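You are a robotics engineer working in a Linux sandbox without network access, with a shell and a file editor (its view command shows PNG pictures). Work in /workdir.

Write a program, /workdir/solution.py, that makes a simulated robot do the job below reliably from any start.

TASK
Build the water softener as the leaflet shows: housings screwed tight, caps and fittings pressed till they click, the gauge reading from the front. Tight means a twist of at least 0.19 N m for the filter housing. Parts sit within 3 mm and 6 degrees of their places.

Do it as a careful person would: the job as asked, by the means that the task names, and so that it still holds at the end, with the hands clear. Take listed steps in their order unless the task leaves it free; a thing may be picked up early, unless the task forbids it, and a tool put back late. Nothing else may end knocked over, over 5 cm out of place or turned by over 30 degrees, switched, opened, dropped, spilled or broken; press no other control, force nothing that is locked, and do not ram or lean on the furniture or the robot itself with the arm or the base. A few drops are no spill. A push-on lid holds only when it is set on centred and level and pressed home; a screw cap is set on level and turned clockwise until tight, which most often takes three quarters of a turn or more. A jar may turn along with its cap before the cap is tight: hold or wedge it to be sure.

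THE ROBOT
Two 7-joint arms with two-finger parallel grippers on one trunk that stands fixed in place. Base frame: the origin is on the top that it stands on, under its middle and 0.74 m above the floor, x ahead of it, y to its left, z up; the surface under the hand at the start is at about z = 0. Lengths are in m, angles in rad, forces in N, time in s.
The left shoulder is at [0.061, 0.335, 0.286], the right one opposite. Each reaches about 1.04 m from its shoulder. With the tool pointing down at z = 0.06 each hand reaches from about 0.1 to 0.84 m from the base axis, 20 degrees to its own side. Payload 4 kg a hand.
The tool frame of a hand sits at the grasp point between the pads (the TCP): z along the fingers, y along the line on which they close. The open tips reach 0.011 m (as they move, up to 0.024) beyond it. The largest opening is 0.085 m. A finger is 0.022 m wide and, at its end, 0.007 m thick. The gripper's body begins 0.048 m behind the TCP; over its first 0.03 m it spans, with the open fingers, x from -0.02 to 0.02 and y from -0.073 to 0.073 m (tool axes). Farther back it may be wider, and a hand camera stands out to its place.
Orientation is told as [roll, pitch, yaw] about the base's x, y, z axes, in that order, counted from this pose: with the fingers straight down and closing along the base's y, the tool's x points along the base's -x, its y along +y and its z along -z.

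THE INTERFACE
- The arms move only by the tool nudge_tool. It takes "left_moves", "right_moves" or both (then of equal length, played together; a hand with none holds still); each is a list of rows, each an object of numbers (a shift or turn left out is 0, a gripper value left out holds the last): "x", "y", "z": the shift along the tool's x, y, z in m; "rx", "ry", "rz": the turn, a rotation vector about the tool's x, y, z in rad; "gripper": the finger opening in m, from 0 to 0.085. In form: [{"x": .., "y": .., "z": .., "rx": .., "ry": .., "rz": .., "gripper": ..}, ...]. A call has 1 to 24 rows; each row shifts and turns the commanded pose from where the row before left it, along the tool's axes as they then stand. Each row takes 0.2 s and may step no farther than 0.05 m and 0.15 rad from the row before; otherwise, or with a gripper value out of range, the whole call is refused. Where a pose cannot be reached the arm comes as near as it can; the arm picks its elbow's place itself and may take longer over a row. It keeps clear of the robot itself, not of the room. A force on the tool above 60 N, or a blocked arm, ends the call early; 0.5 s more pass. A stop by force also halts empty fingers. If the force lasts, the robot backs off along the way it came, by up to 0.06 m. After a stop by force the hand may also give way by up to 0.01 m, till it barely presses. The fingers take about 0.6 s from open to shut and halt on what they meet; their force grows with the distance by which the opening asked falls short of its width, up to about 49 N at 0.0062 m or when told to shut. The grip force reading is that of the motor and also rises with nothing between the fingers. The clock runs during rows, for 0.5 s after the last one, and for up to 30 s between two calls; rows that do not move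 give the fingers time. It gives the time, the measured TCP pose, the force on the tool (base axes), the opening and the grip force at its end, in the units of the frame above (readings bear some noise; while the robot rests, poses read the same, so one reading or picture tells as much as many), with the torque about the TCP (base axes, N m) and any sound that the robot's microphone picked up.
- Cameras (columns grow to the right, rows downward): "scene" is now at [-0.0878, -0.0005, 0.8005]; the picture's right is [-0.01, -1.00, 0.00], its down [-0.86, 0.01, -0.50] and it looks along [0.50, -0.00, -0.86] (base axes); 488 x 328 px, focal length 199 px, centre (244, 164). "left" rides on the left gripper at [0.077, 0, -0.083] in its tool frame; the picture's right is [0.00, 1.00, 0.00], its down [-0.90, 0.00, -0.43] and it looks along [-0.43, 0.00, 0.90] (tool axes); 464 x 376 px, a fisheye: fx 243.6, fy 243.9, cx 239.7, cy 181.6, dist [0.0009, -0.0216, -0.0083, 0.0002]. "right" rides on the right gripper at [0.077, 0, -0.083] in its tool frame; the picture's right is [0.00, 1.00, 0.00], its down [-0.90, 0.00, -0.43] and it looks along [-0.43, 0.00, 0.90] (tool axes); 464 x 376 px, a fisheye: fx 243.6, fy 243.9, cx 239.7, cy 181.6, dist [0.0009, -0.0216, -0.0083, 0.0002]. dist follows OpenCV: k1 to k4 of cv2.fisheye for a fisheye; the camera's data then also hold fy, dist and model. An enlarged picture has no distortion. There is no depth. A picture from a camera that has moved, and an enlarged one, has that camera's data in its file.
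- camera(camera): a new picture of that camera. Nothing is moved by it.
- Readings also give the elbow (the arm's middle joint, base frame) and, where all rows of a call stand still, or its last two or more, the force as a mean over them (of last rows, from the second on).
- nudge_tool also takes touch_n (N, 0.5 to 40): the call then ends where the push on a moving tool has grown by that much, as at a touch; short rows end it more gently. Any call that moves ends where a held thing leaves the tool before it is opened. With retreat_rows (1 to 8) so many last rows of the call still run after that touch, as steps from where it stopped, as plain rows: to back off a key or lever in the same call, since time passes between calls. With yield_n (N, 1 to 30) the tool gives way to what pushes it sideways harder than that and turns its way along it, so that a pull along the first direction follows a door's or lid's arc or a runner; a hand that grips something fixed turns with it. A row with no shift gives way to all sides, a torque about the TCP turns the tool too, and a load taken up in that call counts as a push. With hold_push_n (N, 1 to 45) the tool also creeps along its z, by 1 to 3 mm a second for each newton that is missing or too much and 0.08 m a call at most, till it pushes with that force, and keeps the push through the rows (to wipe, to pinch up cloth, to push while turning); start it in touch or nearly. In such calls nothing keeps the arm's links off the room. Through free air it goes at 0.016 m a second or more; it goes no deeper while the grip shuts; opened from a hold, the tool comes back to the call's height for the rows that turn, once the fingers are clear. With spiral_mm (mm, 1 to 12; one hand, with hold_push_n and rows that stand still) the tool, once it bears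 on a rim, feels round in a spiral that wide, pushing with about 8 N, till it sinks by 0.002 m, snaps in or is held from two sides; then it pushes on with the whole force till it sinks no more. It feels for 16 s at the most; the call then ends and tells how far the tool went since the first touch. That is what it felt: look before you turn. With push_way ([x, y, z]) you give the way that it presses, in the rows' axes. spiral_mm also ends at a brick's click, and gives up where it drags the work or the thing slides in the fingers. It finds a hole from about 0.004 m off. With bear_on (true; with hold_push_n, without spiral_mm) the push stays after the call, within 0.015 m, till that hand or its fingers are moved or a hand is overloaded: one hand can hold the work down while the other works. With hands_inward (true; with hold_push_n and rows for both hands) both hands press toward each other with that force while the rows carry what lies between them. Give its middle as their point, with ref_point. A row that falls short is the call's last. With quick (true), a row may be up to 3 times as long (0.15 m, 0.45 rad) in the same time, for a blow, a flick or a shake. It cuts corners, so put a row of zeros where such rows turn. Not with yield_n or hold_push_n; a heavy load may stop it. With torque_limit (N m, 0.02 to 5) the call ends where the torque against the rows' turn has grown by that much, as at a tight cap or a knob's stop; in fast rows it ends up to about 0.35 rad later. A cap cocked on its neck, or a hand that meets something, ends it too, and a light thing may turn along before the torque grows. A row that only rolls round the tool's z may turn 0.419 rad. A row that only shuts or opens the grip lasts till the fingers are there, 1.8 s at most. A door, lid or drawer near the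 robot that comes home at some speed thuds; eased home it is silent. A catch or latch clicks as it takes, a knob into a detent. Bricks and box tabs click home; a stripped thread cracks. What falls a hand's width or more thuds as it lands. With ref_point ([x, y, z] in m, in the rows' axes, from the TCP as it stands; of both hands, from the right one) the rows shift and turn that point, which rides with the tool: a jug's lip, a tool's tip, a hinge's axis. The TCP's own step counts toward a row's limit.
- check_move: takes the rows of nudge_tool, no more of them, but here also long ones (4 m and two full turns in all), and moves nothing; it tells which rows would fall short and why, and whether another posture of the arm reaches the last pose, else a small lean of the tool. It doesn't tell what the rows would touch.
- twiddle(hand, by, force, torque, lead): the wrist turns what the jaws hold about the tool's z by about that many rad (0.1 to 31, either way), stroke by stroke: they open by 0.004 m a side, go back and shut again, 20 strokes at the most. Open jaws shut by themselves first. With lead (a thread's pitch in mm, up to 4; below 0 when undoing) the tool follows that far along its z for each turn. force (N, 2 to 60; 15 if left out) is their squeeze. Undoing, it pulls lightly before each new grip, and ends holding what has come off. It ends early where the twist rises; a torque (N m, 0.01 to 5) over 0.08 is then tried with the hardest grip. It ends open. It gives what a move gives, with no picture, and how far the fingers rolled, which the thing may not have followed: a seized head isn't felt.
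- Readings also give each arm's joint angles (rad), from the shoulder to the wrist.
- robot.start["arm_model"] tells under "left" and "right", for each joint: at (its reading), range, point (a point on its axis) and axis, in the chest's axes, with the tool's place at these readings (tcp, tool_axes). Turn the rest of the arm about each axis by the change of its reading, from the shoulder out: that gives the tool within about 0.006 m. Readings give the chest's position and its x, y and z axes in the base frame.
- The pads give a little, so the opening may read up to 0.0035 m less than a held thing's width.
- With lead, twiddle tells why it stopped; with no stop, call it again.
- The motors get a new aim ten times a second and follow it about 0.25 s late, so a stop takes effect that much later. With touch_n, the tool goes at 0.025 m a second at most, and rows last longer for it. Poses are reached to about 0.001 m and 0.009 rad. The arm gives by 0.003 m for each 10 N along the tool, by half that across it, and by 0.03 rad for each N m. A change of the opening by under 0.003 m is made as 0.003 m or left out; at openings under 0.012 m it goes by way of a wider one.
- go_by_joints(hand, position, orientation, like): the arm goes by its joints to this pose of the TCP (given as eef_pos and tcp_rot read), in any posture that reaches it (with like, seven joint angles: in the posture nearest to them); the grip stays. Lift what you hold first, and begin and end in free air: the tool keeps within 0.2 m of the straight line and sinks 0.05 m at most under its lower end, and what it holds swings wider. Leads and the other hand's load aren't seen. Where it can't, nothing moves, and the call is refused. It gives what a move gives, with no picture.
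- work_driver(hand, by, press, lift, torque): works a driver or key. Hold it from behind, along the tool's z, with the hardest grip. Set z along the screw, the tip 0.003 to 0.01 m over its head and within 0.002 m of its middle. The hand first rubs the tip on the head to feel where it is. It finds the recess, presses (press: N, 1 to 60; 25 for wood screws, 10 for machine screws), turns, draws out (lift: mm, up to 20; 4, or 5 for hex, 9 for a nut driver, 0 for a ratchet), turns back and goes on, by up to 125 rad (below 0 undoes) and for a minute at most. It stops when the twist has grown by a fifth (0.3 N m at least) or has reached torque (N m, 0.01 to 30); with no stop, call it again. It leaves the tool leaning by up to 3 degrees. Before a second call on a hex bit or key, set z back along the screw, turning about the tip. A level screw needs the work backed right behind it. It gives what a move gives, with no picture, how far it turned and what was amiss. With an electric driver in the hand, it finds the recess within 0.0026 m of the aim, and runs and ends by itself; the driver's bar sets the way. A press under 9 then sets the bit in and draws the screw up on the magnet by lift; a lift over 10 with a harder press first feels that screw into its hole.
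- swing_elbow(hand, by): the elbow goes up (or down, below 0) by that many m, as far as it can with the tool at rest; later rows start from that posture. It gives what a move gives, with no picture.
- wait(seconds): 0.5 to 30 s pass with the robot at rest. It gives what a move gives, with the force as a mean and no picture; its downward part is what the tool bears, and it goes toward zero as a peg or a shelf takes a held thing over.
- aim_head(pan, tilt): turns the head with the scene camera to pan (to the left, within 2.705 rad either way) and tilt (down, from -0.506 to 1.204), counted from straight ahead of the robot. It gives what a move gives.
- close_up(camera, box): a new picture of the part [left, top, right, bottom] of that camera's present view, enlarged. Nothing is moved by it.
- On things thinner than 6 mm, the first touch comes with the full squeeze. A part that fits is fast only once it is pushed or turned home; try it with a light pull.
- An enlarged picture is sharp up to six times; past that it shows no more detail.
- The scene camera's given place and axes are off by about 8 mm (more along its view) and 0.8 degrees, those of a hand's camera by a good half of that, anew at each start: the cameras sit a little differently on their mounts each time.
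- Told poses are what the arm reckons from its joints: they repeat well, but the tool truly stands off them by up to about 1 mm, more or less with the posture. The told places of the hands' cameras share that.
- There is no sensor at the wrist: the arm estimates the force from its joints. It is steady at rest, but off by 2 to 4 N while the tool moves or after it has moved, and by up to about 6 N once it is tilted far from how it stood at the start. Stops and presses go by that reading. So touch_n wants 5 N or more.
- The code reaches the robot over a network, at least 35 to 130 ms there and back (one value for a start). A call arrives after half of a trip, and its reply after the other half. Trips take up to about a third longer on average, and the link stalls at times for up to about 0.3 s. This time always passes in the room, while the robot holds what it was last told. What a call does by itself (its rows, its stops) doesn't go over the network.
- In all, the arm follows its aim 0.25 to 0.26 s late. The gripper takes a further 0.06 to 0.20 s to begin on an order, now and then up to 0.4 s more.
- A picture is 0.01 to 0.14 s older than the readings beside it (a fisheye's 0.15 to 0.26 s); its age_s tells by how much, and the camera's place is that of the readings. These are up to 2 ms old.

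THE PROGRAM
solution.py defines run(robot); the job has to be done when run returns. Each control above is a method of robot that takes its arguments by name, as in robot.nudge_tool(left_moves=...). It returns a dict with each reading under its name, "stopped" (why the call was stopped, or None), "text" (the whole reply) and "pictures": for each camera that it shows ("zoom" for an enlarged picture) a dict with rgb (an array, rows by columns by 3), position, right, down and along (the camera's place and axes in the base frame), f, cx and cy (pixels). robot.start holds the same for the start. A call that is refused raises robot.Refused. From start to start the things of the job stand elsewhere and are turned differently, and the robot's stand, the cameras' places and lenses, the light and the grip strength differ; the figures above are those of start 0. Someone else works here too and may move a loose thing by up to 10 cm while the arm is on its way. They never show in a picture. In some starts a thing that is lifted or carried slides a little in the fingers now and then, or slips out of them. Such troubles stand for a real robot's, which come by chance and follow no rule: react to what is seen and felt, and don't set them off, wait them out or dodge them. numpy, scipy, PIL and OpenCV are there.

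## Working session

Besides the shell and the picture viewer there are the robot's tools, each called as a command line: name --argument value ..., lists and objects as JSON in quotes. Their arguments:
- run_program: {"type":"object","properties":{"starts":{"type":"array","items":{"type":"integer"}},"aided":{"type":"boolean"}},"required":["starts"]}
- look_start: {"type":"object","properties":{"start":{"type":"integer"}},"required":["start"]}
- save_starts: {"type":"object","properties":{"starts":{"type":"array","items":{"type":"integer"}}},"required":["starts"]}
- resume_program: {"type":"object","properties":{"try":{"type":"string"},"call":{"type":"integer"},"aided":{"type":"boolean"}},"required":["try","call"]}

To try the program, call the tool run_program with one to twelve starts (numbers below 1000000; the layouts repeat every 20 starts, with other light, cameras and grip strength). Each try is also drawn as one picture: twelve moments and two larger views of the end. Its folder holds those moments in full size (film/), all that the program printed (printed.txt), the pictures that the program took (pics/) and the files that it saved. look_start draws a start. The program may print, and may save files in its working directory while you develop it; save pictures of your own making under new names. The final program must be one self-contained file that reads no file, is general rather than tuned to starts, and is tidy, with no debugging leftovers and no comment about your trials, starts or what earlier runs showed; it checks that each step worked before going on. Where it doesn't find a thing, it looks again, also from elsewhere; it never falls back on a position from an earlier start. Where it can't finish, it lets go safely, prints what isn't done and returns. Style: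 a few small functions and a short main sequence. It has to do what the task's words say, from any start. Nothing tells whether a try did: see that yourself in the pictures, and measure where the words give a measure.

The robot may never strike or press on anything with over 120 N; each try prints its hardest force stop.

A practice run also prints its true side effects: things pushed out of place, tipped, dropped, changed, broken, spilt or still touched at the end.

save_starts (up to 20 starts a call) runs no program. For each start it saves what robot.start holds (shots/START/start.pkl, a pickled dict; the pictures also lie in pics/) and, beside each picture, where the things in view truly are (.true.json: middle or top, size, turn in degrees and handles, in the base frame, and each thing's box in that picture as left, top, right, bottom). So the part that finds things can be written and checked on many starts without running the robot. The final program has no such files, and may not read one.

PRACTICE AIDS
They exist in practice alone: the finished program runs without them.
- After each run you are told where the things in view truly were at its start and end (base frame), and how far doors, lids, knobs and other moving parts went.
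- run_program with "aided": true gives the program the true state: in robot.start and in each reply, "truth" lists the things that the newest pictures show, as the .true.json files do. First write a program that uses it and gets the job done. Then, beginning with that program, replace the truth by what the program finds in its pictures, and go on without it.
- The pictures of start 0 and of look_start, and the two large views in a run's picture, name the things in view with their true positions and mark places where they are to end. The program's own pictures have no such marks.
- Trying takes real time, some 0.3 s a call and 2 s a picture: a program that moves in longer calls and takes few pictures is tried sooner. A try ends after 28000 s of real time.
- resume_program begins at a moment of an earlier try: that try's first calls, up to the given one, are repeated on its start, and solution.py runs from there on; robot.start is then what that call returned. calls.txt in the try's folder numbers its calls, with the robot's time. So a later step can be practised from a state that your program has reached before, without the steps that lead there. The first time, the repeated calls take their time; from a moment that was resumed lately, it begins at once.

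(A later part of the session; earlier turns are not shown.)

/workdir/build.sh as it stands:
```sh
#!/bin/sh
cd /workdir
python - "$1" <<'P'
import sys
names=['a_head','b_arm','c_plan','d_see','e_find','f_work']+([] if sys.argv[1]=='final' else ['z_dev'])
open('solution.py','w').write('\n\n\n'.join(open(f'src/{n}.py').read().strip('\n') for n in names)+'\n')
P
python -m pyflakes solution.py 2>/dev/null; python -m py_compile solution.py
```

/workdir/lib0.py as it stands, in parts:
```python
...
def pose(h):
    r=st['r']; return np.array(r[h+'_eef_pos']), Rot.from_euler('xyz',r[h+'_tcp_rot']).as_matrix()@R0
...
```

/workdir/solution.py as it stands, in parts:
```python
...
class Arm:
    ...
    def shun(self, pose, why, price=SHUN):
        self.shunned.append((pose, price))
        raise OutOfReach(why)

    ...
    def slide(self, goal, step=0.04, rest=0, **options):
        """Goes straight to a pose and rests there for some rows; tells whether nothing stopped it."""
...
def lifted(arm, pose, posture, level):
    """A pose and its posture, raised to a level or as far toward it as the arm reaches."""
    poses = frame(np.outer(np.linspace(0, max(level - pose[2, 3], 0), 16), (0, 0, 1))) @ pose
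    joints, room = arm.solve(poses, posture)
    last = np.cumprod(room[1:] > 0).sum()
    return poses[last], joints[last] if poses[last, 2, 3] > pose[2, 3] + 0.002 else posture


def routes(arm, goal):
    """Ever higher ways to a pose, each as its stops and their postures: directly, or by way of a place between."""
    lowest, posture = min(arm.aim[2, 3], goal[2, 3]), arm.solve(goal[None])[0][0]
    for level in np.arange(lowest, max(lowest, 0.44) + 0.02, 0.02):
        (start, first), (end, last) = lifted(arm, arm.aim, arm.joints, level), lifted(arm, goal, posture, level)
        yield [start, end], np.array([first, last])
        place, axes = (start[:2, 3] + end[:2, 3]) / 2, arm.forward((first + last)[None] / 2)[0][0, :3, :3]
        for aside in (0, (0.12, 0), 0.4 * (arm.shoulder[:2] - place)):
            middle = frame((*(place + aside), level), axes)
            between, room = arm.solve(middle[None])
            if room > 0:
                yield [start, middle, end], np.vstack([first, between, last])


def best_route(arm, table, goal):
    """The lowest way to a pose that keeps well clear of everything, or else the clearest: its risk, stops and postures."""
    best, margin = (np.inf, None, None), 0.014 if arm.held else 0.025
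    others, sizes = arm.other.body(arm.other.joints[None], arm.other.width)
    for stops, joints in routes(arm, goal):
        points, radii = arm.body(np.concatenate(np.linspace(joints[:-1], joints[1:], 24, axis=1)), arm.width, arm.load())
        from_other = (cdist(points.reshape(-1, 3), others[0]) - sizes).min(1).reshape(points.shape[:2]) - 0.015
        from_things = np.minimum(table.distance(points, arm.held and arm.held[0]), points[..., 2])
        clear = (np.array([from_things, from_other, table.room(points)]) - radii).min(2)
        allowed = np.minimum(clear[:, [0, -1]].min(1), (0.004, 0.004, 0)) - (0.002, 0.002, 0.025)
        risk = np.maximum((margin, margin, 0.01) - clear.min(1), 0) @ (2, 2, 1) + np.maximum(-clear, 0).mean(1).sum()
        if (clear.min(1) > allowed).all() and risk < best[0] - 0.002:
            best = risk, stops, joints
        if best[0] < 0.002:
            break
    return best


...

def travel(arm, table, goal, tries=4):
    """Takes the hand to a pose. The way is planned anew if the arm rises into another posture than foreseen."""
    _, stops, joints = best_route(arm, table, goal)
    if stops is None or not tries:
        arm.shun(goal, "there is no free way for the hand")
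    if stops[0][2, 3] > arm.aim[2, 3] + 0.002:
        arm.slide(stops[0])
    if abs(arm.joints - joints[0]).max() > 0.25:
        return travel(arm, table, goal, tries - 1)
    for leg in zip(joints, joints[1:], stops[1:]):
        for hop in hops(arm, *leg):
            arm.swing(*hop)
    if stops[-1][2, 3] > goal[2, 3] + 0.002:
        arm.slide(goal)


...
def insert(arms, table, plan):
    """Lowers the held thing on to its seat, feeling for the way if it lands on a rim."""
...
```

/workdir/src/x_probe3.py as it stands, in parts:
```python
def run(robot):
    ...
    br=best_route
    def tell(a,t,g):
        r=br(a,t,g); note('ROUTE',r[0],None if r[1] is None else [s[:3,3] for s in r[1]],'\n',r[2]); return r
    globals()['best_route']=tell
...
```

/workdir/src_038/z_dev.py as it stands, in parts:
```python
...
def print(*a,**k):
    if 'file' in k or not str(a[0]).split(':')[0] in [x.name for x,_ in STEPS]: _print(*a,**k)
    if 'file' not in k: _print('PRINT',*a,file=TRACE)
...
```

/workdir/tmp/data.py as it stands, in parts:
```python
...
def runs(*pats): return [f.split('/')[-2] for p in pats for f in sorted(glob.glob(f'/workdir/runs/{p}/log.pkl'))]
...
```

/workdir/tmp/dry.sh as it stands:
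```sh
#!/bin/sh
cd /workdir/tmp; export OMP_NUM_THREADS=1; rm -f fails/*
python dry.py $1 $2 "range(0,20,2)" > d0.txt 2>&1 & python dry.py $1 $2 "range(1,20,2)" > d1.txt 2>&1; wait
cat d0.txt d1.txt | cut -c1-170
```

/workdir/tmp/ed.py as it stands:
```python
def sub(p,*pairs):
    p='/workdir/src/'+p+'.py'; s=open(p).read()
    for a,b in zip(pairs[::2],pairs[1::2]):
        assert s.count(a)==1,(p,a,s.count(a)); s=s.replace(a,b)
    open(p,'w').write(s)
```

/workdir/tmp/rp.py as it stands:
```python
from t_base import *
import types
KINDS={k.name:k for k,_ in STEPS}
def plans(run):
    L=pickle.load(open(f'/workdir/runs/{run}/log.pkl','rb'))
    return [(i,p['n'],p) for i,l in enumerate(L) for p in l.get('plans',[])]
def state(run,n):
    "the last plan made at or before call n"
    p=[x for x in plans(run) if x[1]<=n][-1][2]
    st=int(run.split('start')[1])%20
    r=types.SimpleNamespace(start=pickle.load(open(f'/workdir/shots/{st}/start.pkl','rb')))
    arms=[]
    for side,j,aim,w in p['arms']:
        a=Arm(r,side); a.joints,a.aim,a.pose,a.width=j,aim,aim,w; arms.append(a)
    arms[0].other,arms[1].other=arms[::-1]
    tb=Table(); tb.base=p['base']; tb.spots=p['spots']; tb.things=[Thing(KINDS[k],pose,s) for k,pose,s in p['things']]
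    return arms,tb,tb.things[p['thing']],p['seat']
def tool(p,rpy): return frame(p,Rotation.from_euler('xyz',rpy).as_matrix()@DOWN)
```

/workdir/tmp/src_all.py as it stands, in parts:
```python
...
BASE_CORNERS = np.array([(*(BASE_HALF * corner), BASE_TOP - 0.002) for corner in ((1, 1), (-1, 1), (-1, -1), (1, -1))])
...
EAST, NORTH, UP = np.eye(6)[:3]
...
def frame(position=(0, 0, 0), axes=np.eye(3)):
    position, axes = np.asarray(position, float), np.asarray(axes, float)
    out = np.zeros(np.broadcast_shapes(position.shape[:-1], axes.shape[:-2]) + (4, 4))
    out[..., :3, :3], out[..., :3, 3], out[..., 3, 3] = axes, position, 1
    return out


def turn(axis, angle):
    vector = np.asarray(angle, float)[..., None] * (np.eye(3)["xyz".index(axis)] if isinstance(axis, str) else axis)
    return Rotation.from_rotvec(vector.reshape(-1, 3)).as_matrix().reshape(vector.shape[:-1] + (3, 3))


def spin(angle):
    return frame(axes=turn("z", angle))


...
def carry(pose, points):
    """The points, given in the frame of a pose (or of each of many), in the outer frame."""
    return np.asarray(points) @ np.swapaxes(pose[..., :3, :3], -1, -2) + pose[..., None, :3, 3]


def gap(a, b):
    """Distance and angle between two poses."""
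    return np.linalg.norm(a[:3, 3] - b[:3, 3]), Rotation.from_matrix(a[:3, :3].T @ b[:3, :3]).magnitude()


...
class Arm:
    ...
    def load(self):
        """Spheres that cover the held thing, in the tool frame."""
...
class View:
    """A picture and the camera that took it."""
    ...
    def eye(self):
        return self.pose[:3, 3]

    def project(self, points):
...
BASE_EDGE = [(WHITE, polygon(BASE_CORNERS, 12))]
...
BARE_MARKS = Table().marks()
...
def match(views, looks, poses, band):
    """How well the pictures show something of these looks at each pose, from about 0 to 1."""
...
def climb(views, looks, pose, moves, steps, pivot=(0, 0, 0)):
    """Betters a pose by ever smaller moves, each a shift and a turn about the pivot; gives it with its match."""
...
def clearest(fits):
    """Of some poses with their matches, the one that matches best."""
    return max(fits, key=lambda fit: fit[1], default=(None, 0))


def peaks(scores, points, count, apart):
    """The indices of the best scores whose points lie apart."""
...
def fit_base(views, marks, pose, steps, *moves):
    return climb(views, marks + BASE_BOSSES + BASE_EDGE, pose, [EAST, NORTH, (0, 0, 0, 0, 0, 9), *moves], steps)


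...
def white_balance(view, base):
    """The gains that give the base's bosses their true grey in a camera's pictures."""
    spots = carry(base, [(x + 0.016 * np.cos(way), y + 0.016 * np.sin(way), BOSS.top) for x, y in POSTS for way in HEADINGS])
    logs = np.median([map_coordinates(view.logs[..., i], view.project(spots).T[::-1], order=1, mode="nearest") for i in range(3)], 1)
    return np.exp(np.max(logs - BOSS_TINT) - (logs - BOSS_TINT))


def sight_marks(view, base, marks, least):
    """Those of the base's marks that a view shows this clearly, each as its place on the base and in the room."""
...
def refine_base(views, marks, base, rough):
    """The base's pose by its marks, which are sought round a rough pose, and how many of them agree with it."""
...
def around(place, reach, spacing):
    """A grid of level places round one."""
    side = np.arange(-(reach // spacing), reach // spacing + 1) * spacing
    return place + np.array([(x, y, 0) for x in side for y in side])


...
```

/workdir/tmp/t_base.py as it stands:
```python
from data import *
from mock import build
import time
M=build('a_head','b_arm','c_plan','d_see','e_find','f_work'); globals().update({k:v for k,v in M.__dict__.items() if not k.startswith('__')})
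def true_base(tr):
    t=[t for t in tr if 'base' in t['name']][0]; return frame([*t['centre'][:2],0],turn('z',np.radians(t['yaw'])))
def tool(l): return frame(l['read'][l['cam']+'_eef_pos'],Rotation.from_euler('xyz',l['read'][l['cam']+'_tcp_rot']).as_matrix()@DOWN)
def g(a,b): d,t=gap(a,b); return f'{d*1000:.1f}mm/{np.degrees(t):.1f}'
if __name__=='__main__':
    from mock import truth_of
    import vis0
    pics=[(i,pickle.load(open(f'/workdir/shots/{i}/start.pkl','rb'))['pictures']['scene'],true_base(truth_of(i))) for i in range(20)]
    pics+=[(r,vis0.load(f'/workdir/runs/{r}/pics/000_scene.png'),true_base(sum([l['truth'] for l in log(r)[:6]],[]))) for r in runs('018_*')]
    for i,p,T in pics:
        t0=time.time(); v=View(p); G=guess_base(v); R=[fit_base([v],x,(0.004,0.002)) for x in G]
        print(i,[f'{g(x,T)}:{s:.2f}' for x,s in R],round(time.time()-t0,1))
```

```bash
cd /workdir && python - <<'E'
import sys; sys.path.insert(0,'tmp')
from ed import sub
sub('c_plan','''def routes(arm, goal):
    """Ever higher ways to a pose, each as its stops and their postures: directly, or by way of a place between."""''',
'''def routes(arm, goal, lift):
    """Ever higher ways to a pose, each as its stops and their postures: directly, or by way of a place between.
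    With lift, they begin by going straight up."""''',
'lifted(arm, arm.aim, arm.joints, level), lifted','lifted(arm, arm.aim, arm.joints, level * lift), lifted',
'def best_route(arm, table, goal):','def best_route(arm, table, goal, lift=True):',
'in routes(arm, goal):','in routes(arm, goal, lift):',
'''def travel(arm, table, goal, tries=4):
    """Takes the hand to a pose. The way is planned anew if the arm rises into another posture than foreseen."""
    _, stops, joints = best_route(arm, table, goal)
    if stops is None or not tries:
        arm.shun(goal, "there is no free way for the hand")
    if stops[0][2, 3] > arm.aim[2, 3] + 0.002:
        arm.slide(stops[0])
    if abs(arm.joints - joints[0]).max() > 0.25:
        return travel(arm, table, goal, tries - 1)
''','''def travel(arm, table, goal, lifts=2):
    """Takes the hand to a pose. If the arm does not rise as foreseen, the way is planned anew, in the end without a lift."""
    _, stops, joints = best_route(arm, table, goal, lifts > 0)
    if stops is None:
        arm.shun(goal, "there is no free way for the hand")
    if stops[0][2, 3] > arm.aim[2, 3] + 0.002 and not (arm.slide(stops[0]) and abs(arm.joints - joints[0]).max() < 0.25):
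        return travel(arm, table, goal, lifts - 1)
''')
s=open('src/x_probe3.py').read()
s=s.replace("def tell(a,t,g):\n        r=br(a,t,g)","def tell(a,t,g,l=True):\n        r=br(a,t,g,l)")
open('src/x_probe3.py','w').write(s)
E
./build.sh && cat src/x_probe3.py >> solution.py
```

```text
(no output)
```

resume_program --try "038_start159" --call 724

```text
start 159: the program ran to its end; ended at 1420 s after 5 calls; force stops 0; side effects: ws gauge is still touched; picture: runs/042_start159/film.png
truly, at the start (base frame, m): softener base middle [0.209, 0.064, 0.043], turned -95.0 degrees; sealing ring middle [0.214, 0.317, 0.009], turned -90.0 degrees; sediment cartridge middle [0.344, 0.318, 0.041], turned -90.0 degrees; sealing ring middle [0.213, 0.392, 0.009], turned -90.0 degrees; resin cartridge middle [0.343, 0.393, 0.041], turned -90.0 degrees; sealing ring middle [0.213, 0.467, 0.009], turned -90.0 degrees; carbon cartridge middle [0.343, 0.468, 0.041], turned -90.0 degrees; cartridge cap middle [0.276, 0.318, 0.011], turned -90.0 degrees; filter housing middle [0.315, -0.22, 0.06], turned -90.0 degrees; cartridge cap middle [0.275, 0.393, 0.011], turned -90.0 degrees; filter housing middle [0.325, -0.312, 0.06], turned -90.0 degrees; cartridge cap middle [0.275, 0.468, 0.011], turned -90.0 degrees; filter housing middle [0.41, -0.245, 0.06], turned -90.0 degrees; inlet nipple middle [0.091, -0.08, 0.009], turned 102.0 degrees; outlet nipple middle [0.203, -0.243, 0.013], turned 124.0 degrees; pressure gauge middle [0.225, -0.32, 0.015], turned -90.0 degrees
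truly, at the end (base frame, m): softener base middle [0.21, 0.064, 0.043], turned -95.0 degrees; resin cartridge middle [0.238, 0.061, 0.092], turned -169.0 degrees; sealing ring middle [0.23, -0.028, 0.051], turned -94.0 degrees; carbon cartridge middle [0.23, -0.029, 0.092], turned 100.0 degrees; cartridge cap middle [0.238, 0.061, 0.128], turned 55.0 degrees; filter housing middle [0.23, -0.028, 0.09], turned -32.0 degrees; cartridge cap middle [0.23, -0.029, 0.128], turned -79.0 degrees; filter housing middle [0.238, 0.061, 0.09], turned 12.0 degrees; outlet nipple middle [0.157, -0.047, 0.056], turned 56.0 degrees; pressure gauge middle [0.171, 0.106, 0.085], turned -95.0 degrees; blending knob middle [0.164, 0.027, 0.044], turned 85.0 degrees; parts tray middle [0.323, 0.394, 0.006], turned -90.0 degrees; leaflet middle [0.535, 0.05, 0.133], turned -90.0 degrees; tea towel middle [0.134, -0.8, 0.012], its own corners [[-0.009, -0.661, 0.001], [0.009, -0.904, 0.001], [0.262, -0.928, 0.001], [0.259, -0.695, 0.001]], 48% lying open; parts tray middle [0.325, -0.29, 0.006], turned -90.0 degrees
```

```bash
cd /workdir && sed -n '/ROUTE/,$p' runs/042_start159/trace.txt | cut -c1-170; echo; ls runs/038_start149/pics | grep -E "left|right" | grep png | tr '\n' ' '
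```

```text
ROUTE 0.016850400814891867 [array([ 0.225 , -0.3205,  0.2025]), array([0.171 , 0.1058, 0.2025])] 
 [[1.3249 1.0153 0.     0.5416 0.0057 1.5874 1.8168]
 [1.1163 0.0032 0.     2.2347 0.0056 0.8977 2.1014]]
1 1411.5 L slide<travel  [0.225, -0.3204, 0.1829] [0.004, -0.005, 0.0] F [-0.2, 4.0, 0.1] w 0.032 46.9  {'left hand out of reach, approached as far as the arm can': 'row 
   joints [ 1.599  1.15   1.22   0.632 -1.04   1.716  2.14 ] ['left hand out of reach, approached as far as the arm can: row 1 (row 1: the arm would meet the other arm; s
ROUTE 0.016829492322555876 [array([ 0.225 , -0.3204,  0.2025]), array([0.171 , 0.1058, 0.2025])] 
 [[1.3249 1.0149 0.     0.5425 0.0057 1.5869 1.8169]
 [1.1163 0.0032 0.     2.2347 0.0056 0.8977 2.1014]]
2 1412.5 L slide<travel<travel  [0.225, -0.3205, 0.1829] [0.004, -0.005, 0.0] F [-0.2, 4.0, 0.1] w 0.032 46.8  {'left hand out of reach, approached as far as the arm can'
   joints [ 1.599  1.15   1.22   0.632 -1.04   1.716  2.138] ['left hand out of reach, approached as far as the arm can: row 1 (row 1: the arm would meet the other arm; s
ROUTE 0.02926800700413512 [array([ 0.225 , -0.3205,  0.1829]), array([0.171 , 0.1058, 0.1625])] 
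 [[ 1.599   1.15    1.22    0.632  -1.04    1.716   2.138 ]
 [ 1.1163  0.0883  0.      2.3166  0.0066  0.7307  2.1   ]]
3 1415.8 L swing<travel<travel<travel {'off': 0.08} [0.2971, -0.12, 0.1939] [-0.014, 0.147, 0.391] F [0.6, 1.1, 1.0] w 0.032 46.2  
   joints [ 1.312  0.607  0.529  1.468 -0.468  1.21   2.077] []
4 1418.6 L swing<travel<travel<travel {'off': 0.02} [0.1704, 0.1063, 0.1624] [-0.005, -0.007, -0.075] F [2.0, 0.4, -0.5] w 0.032 46.5  
   joints [ 1.098  0.087 -0.014  2.32   0.009  0.728  2.1  ] []
5 1419.6 L slide<travel<travel<travel  [0.1712, 0.1065, 0.1023] [-0.003, -0.007, -0.075] F [0.9, 1.2, -0.3] w 0.032 46.7  
   joints [ 1.089  0.257 -0.023  2.419  0.023  0.457  2.086] []
ARRIVED (np.float64(0.0007934525387915415), 0.004502592518787726)

000_left.png 000_right.png 014_right.png 017_right.png 021_right.png 024_right.png 030_left.png 033_left.png 037_left.png 040_left.png 095_right.png 116_left.png 142_left.png 170_left.png 196_left.png 223_left.png 248_left.png 275_left.png 304_left.png 329_left.png 355_right.png 399_right.png 403_right.png 406_right.png 409_right.png 412_right.png 434_right.png 476_right.png 543_left.png 618_left.png 637_left.png 667_right.png 698_left.png 
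```

```bash
cd /workdir && python - <<'E'
from PIL import Image
ims=[Image.open(f'runs/038_start149/pics/{n}_right.png') for n in ('355','399','403','406','409','412')]
w,h=ims[0].size; M=Image.new('RGB',(3*w,2*h))
for i,im in enumerate(ims): M.paste(im,(i%3*w,i//3*h))
M.save('tmp/a.png')
E
```

```text
(no output)
```

View /workdir/tmp/a.png

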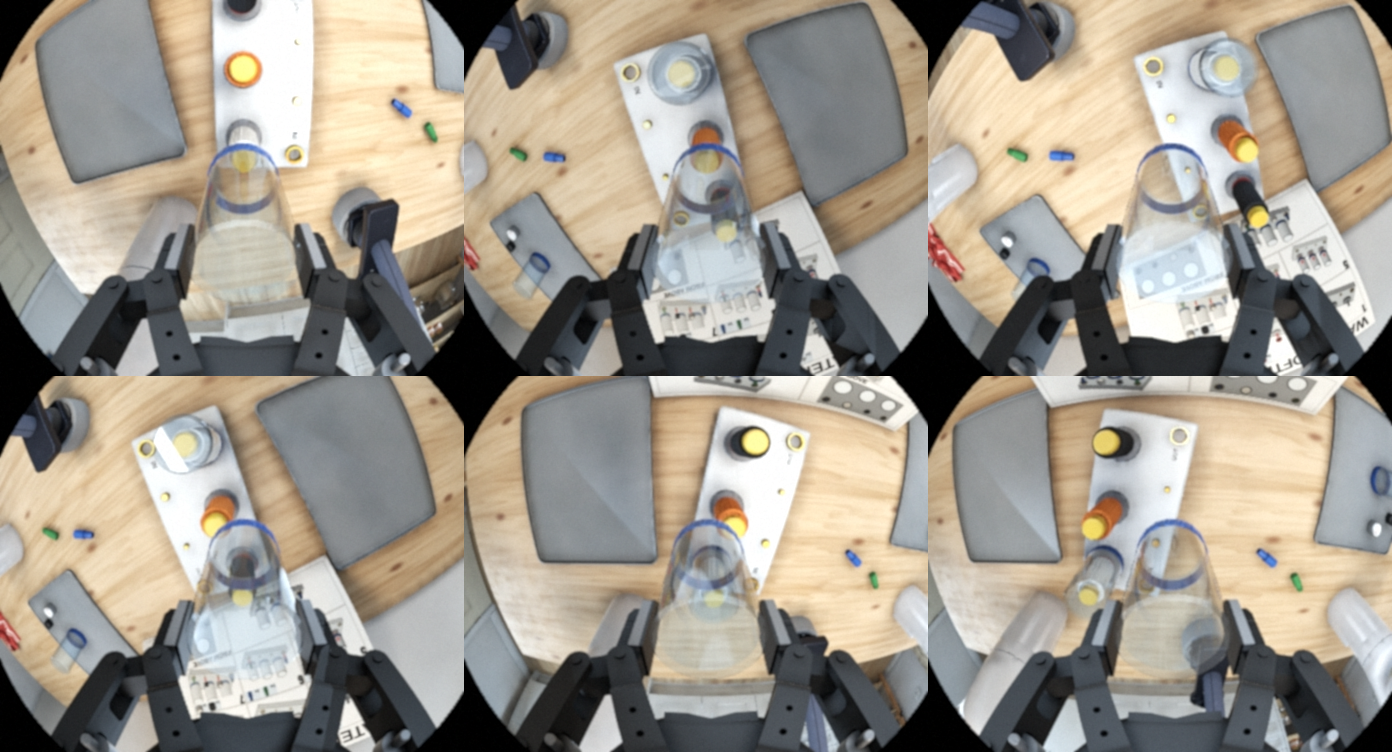

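```bash
cd /workdir/tmp && cat > t149.py <<'E'
from rp import *
import json
from PIL import Image
np.set_printoptions(precision=2,suppress=True,linewidth=200)
def pic(run,name):
    d=json.load(open(f'/workdir/runs/{run}/pics/{name}.json')); d={k:np.array(v) if isinstance(v,list) else v for k,v in d.items()}
    d['rgb']=np.array(Image.open(f'/workdir/runs/{run}/pics/{name}.png').convert('RGB')); return d
L=pickle.load(open('/workdir/runs/039_start149/log.pkl','rb'))
l=[l for l in L if l['cam']=='right' and l['box'] is None][-1]; mount=l['mounts']['right']
T=tool(l['read']['right_eef_pos'],l['read']['right_tcp_rot']); p=l['pic']
cam=np.linalg.inv(T)@frame(p['position'],np.column_stack([p[a] for a in('right','down','along')]))
base=frame((0.27,0.13,0),turn('z',np.radians(-12)))
def view(name,gains=1):
    p=pic('038_start149',name); C=frame(p['position'],np.column_stack([p[a] for a in('right','down','along')])); T=C@np.linalg.inv(cam)
    return View(p,T@mount@np.linalg.inv(T),gains)
gains=np.median([white_balance(view(n+'_right'),base) for n in('014','017','021','024')],0); print('gains',gains)
base=[p for l in L for p in l.get('plans',[])][10]['base']; print(base[:2,3])
for n in ('095','355','399','403','406','409','412','434','476'):
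    v=view(n+'_right',gains); out=[]
    for colour,drum in BARE_MARKS:
        pose,clear=climb([v],[(colour,drum)],base,[EAST,NORTH],0.002/2**np.arange(5)); out.append(f'{clear:.2f}@{gap(pose,base)[0]*1000:.1f}')
    px=v.project(carry(base,[(-0.115+0.011,-0.043,0.043),(0.115+0.011,-0.043,0.043)])).astype(int)
    print(n,round(v.eye[2],2),out,refine_base([v],BARE_MARKS,base,base)[1])
E
OMP_NUM_THREADS=1 python t149.py
```

```text
gains [1.02 1.01 1.  ]
[0.27 0.13]
095 0.39 ['0.02@4.4', '0.44@2.4', '0.09@6.5', '0.02@10.9'] 0
355 0.36 ['0.63@1.0', '0.00@0.0', '0.15@2.8', '0.11@1.2'] 1
399 0.36 ['0.32@2.0', '0.38@3.1', '0.38@2.4', '0.17@2.1'] 0
403 0.37 ['0.40@1.5', '0.28@2.0', '0.33@1.2', '0.37@2.2'] 0
406 0.37 ['0.44@2.0', '0.30@2.4', '0.37@2.2', '0.35@2.4'] 0
409 0.37 ['0.36@1.1', '0.39@1.5', '0.32@0.5', '0.44@1.0'] 0
412 0.37 ['0.21@1.2', '0.17@2.0', '0.53@1.3', '0.42@1.5'] 0
434 0.36 ['0.59@0.8', '0.20@2.6', '0.10@0.6', '0.56@1.5'] 2
476 0.36 ['0.02@5.2', '0.28@0.8', '0.40@1.1', '0.62@0.6'] 1
```

```bash
cd /workdir/tmp && cat data.py; ls t_*.py; ls -d ../runs/03[3-9]* | wc -l; grep -l "check_base\|refine_base" t_*.py
```

```text
import pickle,glob,cv2,numpy as np,sys
sys.path.insert(0,'/workdir'); sys.path.insert(0,'/workdir/tmp')
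np.set_printoptions(precision=2,suppress=True,linewidth=170)
def log(run):
    L=pickle.load(open(f'/workdir/runs/{run}/log.pkl','rb'))
    for l in L: l['pic']['rgb']=cv2.imdecode(l['pic']['rgb'],1); l['run']=run; l.setdefault('tag','')
    return L
def runs(*pats): return [f.split('/')[-2] for p in pats for f in sorted(glob.glob(f'/workdir/runs/{p}/log.pkl'))]
def sheet(ims,cols,scale=1,out='/workdir/tmp/a.png'):
    ims=[cv2.resize(i,None,fx=scale,fy=scale,interpolation=cv2.INTER_AREA if scale<1 else cv2.INTER_CUBIC) for i in ims]
    h=max(i.shape[0] for i in ims);w=max(i.shape[1] for i in ims); W=np.zeros((h*((len(ims)+cols-1)//cols),w*min(cols,len(ims)),3),np.uint8)
    for k,i in enumerate(ims): W[(k//cols)*h:(k//cols)*h+i.shape[0],(k%cols)*w:(k%cols)*w+i.shape[1]]=i
    cv2.imwrite(out,W[:,:,::-1])
def log(run,lazy=False):
    L=pickle.load(open(f'/workdir/runs/{run}/log.pkl','rb')); F=[f for f in sorted(glob.glob(f'/workdir/runs/{run}/pics/*.png'),key=lambda f:int(f.split('/')[-1].split('_')[0])) if '/000_' not in f]
    for i,l in enumerate(L):
        l['run']=run; l['i']=i; l.setdefault('tag','')
        if 'rgb' in l['pic']: l['pic']['rgb']=cv2.imdecode(l['pic']['rgb'],1)
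        else:
            l['file']=F[len(F)-len(L)+i]
            if not lazy: load(l)
    return L
def load(l):
    if 'rgb' not in l['pic']: l['pic']['rgb']=np.ascontiguousarray(cv2.imread(l['file'])[:,:,::-1])
    return l['pic']
t_aim.py
t_all.py
t_b2.py
t_b3.py
t_base.py
t_bias.py
t_c1.py
t_c2.py
t_c3.py
t_cal.py
t_det.py
t_dial.py
t_dim.py
t_dim2.py
t_drop.py
t_end.py
t_ex.py
t_false.py
t_fd.py
t_floor.py
t_g.py
t_g2.py
t_g3.py
t_g4.py
t_g5.py
t_g6.py
t_gd.py
t_h.py
t_h0.py
t_h1.py
t_h2.py
t_h3.py
t_hole.py
t_k1.py
t_k2.py
t_k3.py
t_k4.py
t_moved.py
t_multi.py
t_n2.py
t_n3.py
t_nip.py
t_odd.py
t_off.py
t_press.py
t_ref.py
t_s0.py
t_sag.py
t_sane.py
t_see.py
t_set.py
t_show.py
t_slide.py
t_x.py
51
t_b2.py
t_b3.py
t_h2.py
t_ref.py
```

```bash
cd /workdir/tmp && cat > t_mark.py <<'E'
from rp import *
import sys
rows=[]
for run in runs('033*','035*','039*')[int(sys.argv[1])::2]:
    L=log(run,True); first=[p for l in L for p in l.get('plans',[])][0]['base']; G={}
    for cam in('left','right'):
        ls=[l for l in L if l['cam']==cam and 'calibrate_arm' in l['who'] and l['box'] is None][-4:]
        vs=[]
        for l in ls:
            T=tool(l['read'][cam+'_eef_pos'],l['read'][cam+'_tcp_rot']); vs.append(View(load(l),T@L[-1]['mounts'][cam]@np.linalg.inv(T)))
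        G[cam]=np.median([white_balance(v,first) for v in vs],0)
    kind=None
    for l in L:
        if 'base' in l and 'check_base' in l['who'] and kind in('filter housing','cartridge cap','sealing ring','sediment cartridge','resin cartridge','carbon cartridge'):
            prior,vp=l['base']; v=View(load(l),gains=G[l['cam']]); v.pose=vp; sc=[]
            for colour,drum in BARE_MARKS:
                pose,clear=climb([v],[(colour,drum)],prior,[EAST,NORTH],0.002/2**np.arange(5)); sc.append((clear,gap(pose,prior)[0]*1000))
            # the same against a base that is not there
            fs=[]
            for sh in((0.015,0),(0,0.015),(-0.012,-0.012),(0.05,0.03)):
                for colour,drum in BARE_MARKS:
                    wrong=prior@frame((*sh,0)); pose,clear=climb([v],[(colour,drum)],wrong,[EAST,NORTH],0.002/2**np.arange(5)); fs.append((clear,gap(pose,wrong)[0]*1000))
            rows.append((run,kind,v.eye[2],sc,fs))
        for p in l.get('plans',[]): kind=p['things'][p['thing']][0]
pickle.dump(rows,open(f'mark{sys.argv[1]}.pkl','wb'))
E
export OMP_NUM_THREADS=1; python t_mark.py 0 & python t_mark.py 1; wait; python - <<'E'
import pickle,numpy as np
rows=pickle.load(open('mark0.pkl','rb'))+pickle.load(open('mark1.pkl','rb'))
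np.set_printoptions(precision=2,suppress=True,linewidth=200)
for key in('ring','cartridge','cap','housing'):
    R=[r for r in rows if r[1].endswith(key)]; sc=np.array([r[3] for r in R]); fs=np.array([r[4] for r in R])
    print(key,len(R),'eye',np.mean([r[2] for r in R]).round(2),'best mark pct 0,2,5,10,50',np.percentile(sc[...,0].max(1),[0,2,5,10,50]))
    for lo,hi in((0.2,0.3),(0.3,0.35),(0.35,0.4),(0.4,0.45),(0.45,0.55),(0.55,2)):
        m=(sc[...,0]>lo)&(sc[...,0]<=hi); f=(fs[...,0]>lo)&(fs[...,0]<=hi)
        print(f'   {lo}-{hi}: true n={m.sum()} off pct50,90,100',np.percentile(sc[...,1][m],[50,90,100]) if m.any() else '', f'| wrong place: {f.mean():.4f}, within 2mm {(f&(fs[...,1]<2)).mean():.4f}')
E
```

```text
ring 81 eye 0.21 best mark pct 0,2,5,10,50 [0.6  0.69 0.71 0.73 0.81]
   0.2-0.3: true n=7 off pct50,90,100 [0.79 1.53 1.68] | wrong place: 0.0471, within 2mm 0.0000
   0.3-0.35: true n=8 off pct50,90,100 [2.14 5.08 5.52] | wrong place: 0.0062, within 2mm 0.0000
   0.35-0.4: true n=4 off pct50,90,100 [0.34 1.52 2.  ] | wrong place: 0.0023, within 2mm 0.0000
   0.4-0.45: true n=3 off pct50,90,100 [1.63 2.61 2.86] | wrong place: 0.0015, within 2mm 0.0000
   0.45-0.55: true n=13 off pct50,90,100 [0.52 0.88 1.96] | wrong place: 0.0054, within 2mm 0.0000
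   0.55-2: true n=246 off pct50,90,100 [0.64 1.51 3.54] | wrong place: 0.1103, within 2mm 0.0000
cartridge 81 eye 0.26 best mark pct 0,2,5,10,50 [0.57 0.64 0.69 0.7  0.8 ]
   0.2-0.3: true n=11 off pct50,90,100 [ 3.02  8.7  26.16] | wrong place: 0.0532, within 2mm 0.0000
   0.3-0.35: true n=5 off pct50,90,100 [2.7  4.66 5.76] | wrong place: 0.0054, within 2mm 0.0000
   0.35-0.4: true n=7 off pct50,90,100 [1.03 1.37 1.74] | wrong place: 0.0023, within 2mm 0.0000
   0.4-0.45: true n=4 off pct50,90,100 [0.65 0.98 1.01] | wrong place: 0.0015, within 2mm 0.0000
   0.45-0.55: true n=18 off pct50,90,100 [0.63 1.09 2.14] | wrong place: 0.0031, within 2mm 0.0000
   0.55-2: true n=200 off pct50,90,100 [0.56 1.19 3.09] | wrong place: 0.0270, within 2mm 0.0000
cap 81 eye 0.26 best mark pct 0,2,5,10,50 [0.59 0.65 0.7  0.71 0.79]
   0.2-0.3: true n=17 off pct50,90,100 [ 3.44 10.25 27.35] | wrong place: 0.0802, within 2mm 0.0000
   0.3-0.35: true n=19 off pct50,90,100 [ 3.56  8.25 13.38] | wrong place: 0.0386, within 2mm 0.0000
   0.35-0.4: true n=7 off pct50,90,100 [ 6.17 10.9  11.57] | wrong place: 0.0154, within 2mm 0.0008
   0.4-0.45: true n=10 off pct50,90,100 [1.08 1.91 2.4 ] | wrong place: 0.0039, within 2mm 0.0000
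   0.45-0.55: true n=20 off pct50,90,100 [0.63 1.46 5.37] | wrong place: 0.0023, within 2mm 0.0000
   0.55-2: true n=206 off pct50,90,100 [0.56 1.15 2.66] | wrong place: 0.0386, within 2mm 0.0000
housing 81 eye 0.35 best mark pct 0,2,5,10,50 [0.5  0.58 0.61 0.63 0.75]
   0.2-0.3: true n=15 off pct50,90,100 [1.38 2.   2.24] | wrong place: 0.0154, within 2mm 0.0000
   0.3-0.35: true n=9 off pct50,90,100 [1.31 2.55 3.54] | wrong place: 0.0039, within 2mm 0.0000
   0.35-0.4: true n=7 off pct50,90,100 [0.67 1.66 2.13] | wrong place: 0.0031, within 2mm 0.0000
   0.4-0.45: true n=12 off pct50,90,100 [1.34 1.62 1.96] | wrong place: 0.0039, within 2mm 0.0000
   0.45-0.55: true n=28 off pct50,90,100 [1.06 1.65 2.4 ] | wrong place: 0.0015, within 2mm 0.0000
   0.55-2: true n=188 off pct50,90,100 [0.79 1.71 4.12] | wrong place: 0.0031, within 2mm 0.0000
```

```bash
cd /workdir && python - <<'E'
import sys; sys.path.insert(0,'tmp')
from ed import sub
sub('d_see','''    """The base's pose by its marks, which are sought round a rough pose, and how many of them agree with it."""
    sights = [(mark, place, view.eye[2] ** 2 / np.sum((place - view.eye) ** 2))
              for view in views for _, mark, place in sight_marks(view, rough, marks, 0.55)]
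''','''    """The base's pose by its marks, which are sought round a rough pose, and how many of them agree with it.
    From high up they show less clearly."""
    sights = [(mark, place, view.eye[2] ** 2 / np.sum((place - view.eye) ** 2)) for view in views
              for _, mark, place in sight_marks(view, rough, marks, np.interp(view.eye[2], (0.27, 0.35), (0.55, 0.33)))]
''')
E
cd tmp; cat >> t149.py <<'E'
for n in ('355','399','403','406','409','412','434','476'):
    views=[view(n+'_right',gains)]; roughs=fit_base(views,BARE_MARKS,base,(0.004,0.002,0.001))[0],base
    pose,ag=clearest(refine_base(views,BARE_MARKS,base,r) for r in roughs); print(n,ag,g(pose,base),round(abs(carry(pose,BASE_CORNERS)-carry(base,BASE_CORNERS)).max()*1000,1))
views=[view(n+'_right',gains) for n in('403','406','409','412')]
for off in((0,0),(0.06,-0.05)):
    tb=frame((*off,0))@base
    poses = (frame(around(np.zeros(3), 0.12, 0.008))[:, None] @ tb @ spin(np.arange(-6, 7) * 0.08)).reshape(-1, 4, 4)
    starts = poses[peaks(match(views[::2], BASE_EDGE, poses, 0.008), poses[:, :3, 3], 5, 0.02)]
    roughs = [fit_base(views, BARE_MARKS, start, (0.004,0.002,0.001))[0] for start in starts] + [tb]
    print([(r[1],g(r[0],base)) for r in (refine_base(views, BARE_MARKS, rough, rough) for rough in roughs)])
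E
OMP_NUM_THREADS=1 python t149.py | tail -10
```

```text
355 1 0.9mm/0.1 1.0
399 2 2.5mm/0.1 2.7
403 3 1.2mm/0.4 1.9
406 3 2.2mm/0.0 2.2
409 3 1.2mm/0.0 1.2
412 2 1.2mm/0.2 1.5
434 2 1.2mm/0.2 1.4
476 2 0.7mm/0.2 1.0
[(np.int64(10), '1.4mm/0.1'), (np.int64(1), '72.4mm/0.0'), (np.int64(0), '39.8mm/0.0'), (np.int64(1), '79.3mm/0.9'), (np.int64(0), '29.8mm/0.0'), (np.int64(10), '1.4mm/0.1')]
[(np.int64(10), '1.4mm/0.1'), (np.int64(1), '79.3mm/0.9'), (np.int64(0), '39.8mm/0.0'), (np.int64(1), '79.3mm/0.9'), (np.int64(0), '29.8mm/0.0'), (np.int64(0), '78.1mm/0.0')]
```

```bash
cd /workdir && awk '$1>=618 {printf "%s:%s:%s ", $1,int($2),substr($4,1,4)}' runs/038_start157/calls.txt; echo; python - <<'E'
from PIL import Image, ImageDraw
import glob
F=sorted(glob.glob('runs/038_start157/pics/*.png'),key=lambda f:int(f.split('/')[-1].split('_')[0]))[-15:]
M=Image.new('RGB',(5*280,3*260))
for i,f in enumerate(F):
    im=Image.open(f).convert('RGB'); im.thumbnail((280,260)); ImageDraw.Draw(im).text((3,3),f.split('/')[-1],fill='red'); M.paste(im,(i%5*280,i//5*260))
M.save('tmp/a.png')
E
```

```text
618:1203:nudg 619:1204:nudg 620:1205:nudg 621:1206:nudg 622:1210:go_b 623:1211:nudg 624:1212:wait 625:1212:clos 626:1215:nudg 627:1216:wait 628:1216:clos 629:1218:nudg 630:1219:nudg 631:1220:nudg 632:1221:nudg 633:1223:go_b 634:1224:nudg 635:1225:wait 636:1225:clos 637:1229:nudg 638:1230:nudg 639:1231:nudg 640:1232:go_b 641:1233:nudg 642:1234:wait 643:1234:clos 644:1237:nudg 645:1238:wait 646:1238:clos 647:1240:nudg 648:1241:nudg 649:1242:nudg 650:1243:nudg 651:1245:go_b 652:1246:nudg 653:1247:wait 654:1247:came 655:1248:wait 656:1248:clos 657:1249:nudg 658:1253:nudg 659:1256:nudg 660:1258:nudg 661:1259:nudg 662:1261:nudg 663:1263:nudg 664:1265:nudg 665:1266:nudg 666:1267:nudg 667:1269:nudg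 668:1279:go_b 669:1280:nudg 670:1281:nudg 671:1282:wait 672:1282:clos 673:1286:nudg 674:1287:wait 675:1287:clos 676:1293:nudg 677:1294:nudg 678:1294:nudg 679:1295:nudg 680:1299:go_b 681:1300:nudg 682:1301:wait 683:1301:came 684:1302:wait 685:1302:clos 686:1303:nudg 687:1307:nudg 688:1309:nudg 689:1311:nudg 690:1313:nudg 691:1315:nudg 692:1316:nudg 693:1317:nudg 694:1318:nudg 695:1319:wait 696:1319:clos 697:1320:nudg 698:1321:go_b 699:1322:nudg 700:1323:nudg 701:1327:nudg 702:1328:nudg 703:1329:nudg 704:1330:nudg 705:1331:nudg 706:1332:wait 707:1332:clos 708:1334:nudg 
```

View /workdir/tmp/a.png

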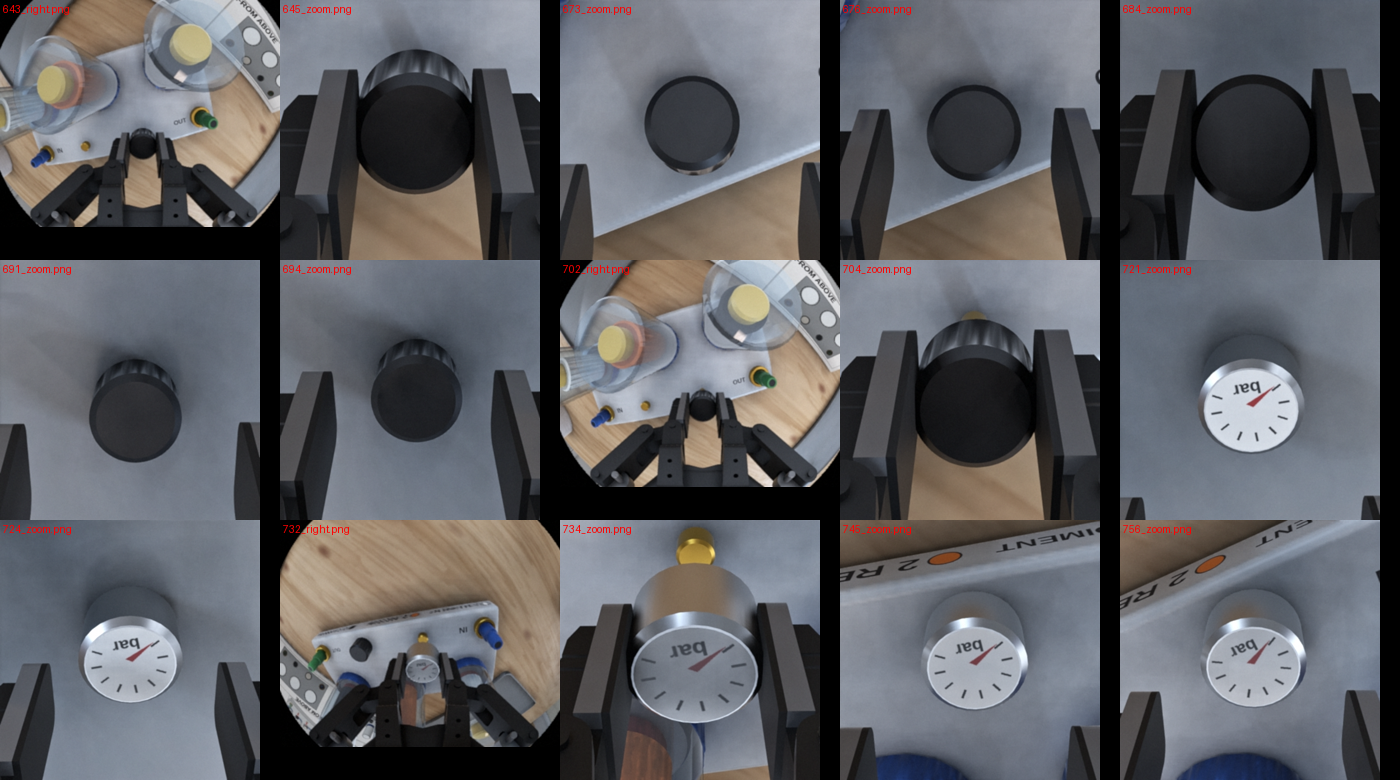

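```bash
cd /workdir && ./build.sh && tmp/dry.sh 0 1 | awk '{print $1,$3,$9,$11,$13,$15,$16,$17}' | tr '\n' ';'; rm -rf src_043; cp -r src src_043
```

```text
0 664 0.018 0.112 0.09 0.013  ;2 704 0.002 0.119 0.08 0.014  ;4 665 0.041 0.079 0.09 0.014  ;6 800 0.021 0.073 0.076 0.014  ;8 709 0.017 0.083 0.086 0.014  ;10 682 0.017 0.094 0.061 0.013  ;12 876 0.013 0.071 0.041 0.011  ;14 666 0.031 0.109 0.076 0.013  ;16 680 0.02 0.085 0.071 0.013  ;18 647 0.049 0.091 0.073 0.013  ;1 722 -0.002 0.091 0.096 0.013  ;3 725 0.017 0.048 0.169 0.014  ;5 652 0.035 0.09 0.076 0.013  ;7 720 0.031 0.052 0.104 0.014  ;9 707 -0.003 0.075 0.068 0.014  ;11 721 0.035 0.051 0.142 0.014  ;13 721 0.034 0.111 0.066 0.014  ;15 761 0.021 0.062 0.052 0.005  ;17 683 0.029 0.097 0.093 0.013  ;19 802 0.016 0.073 0.066 0.003  ;
```

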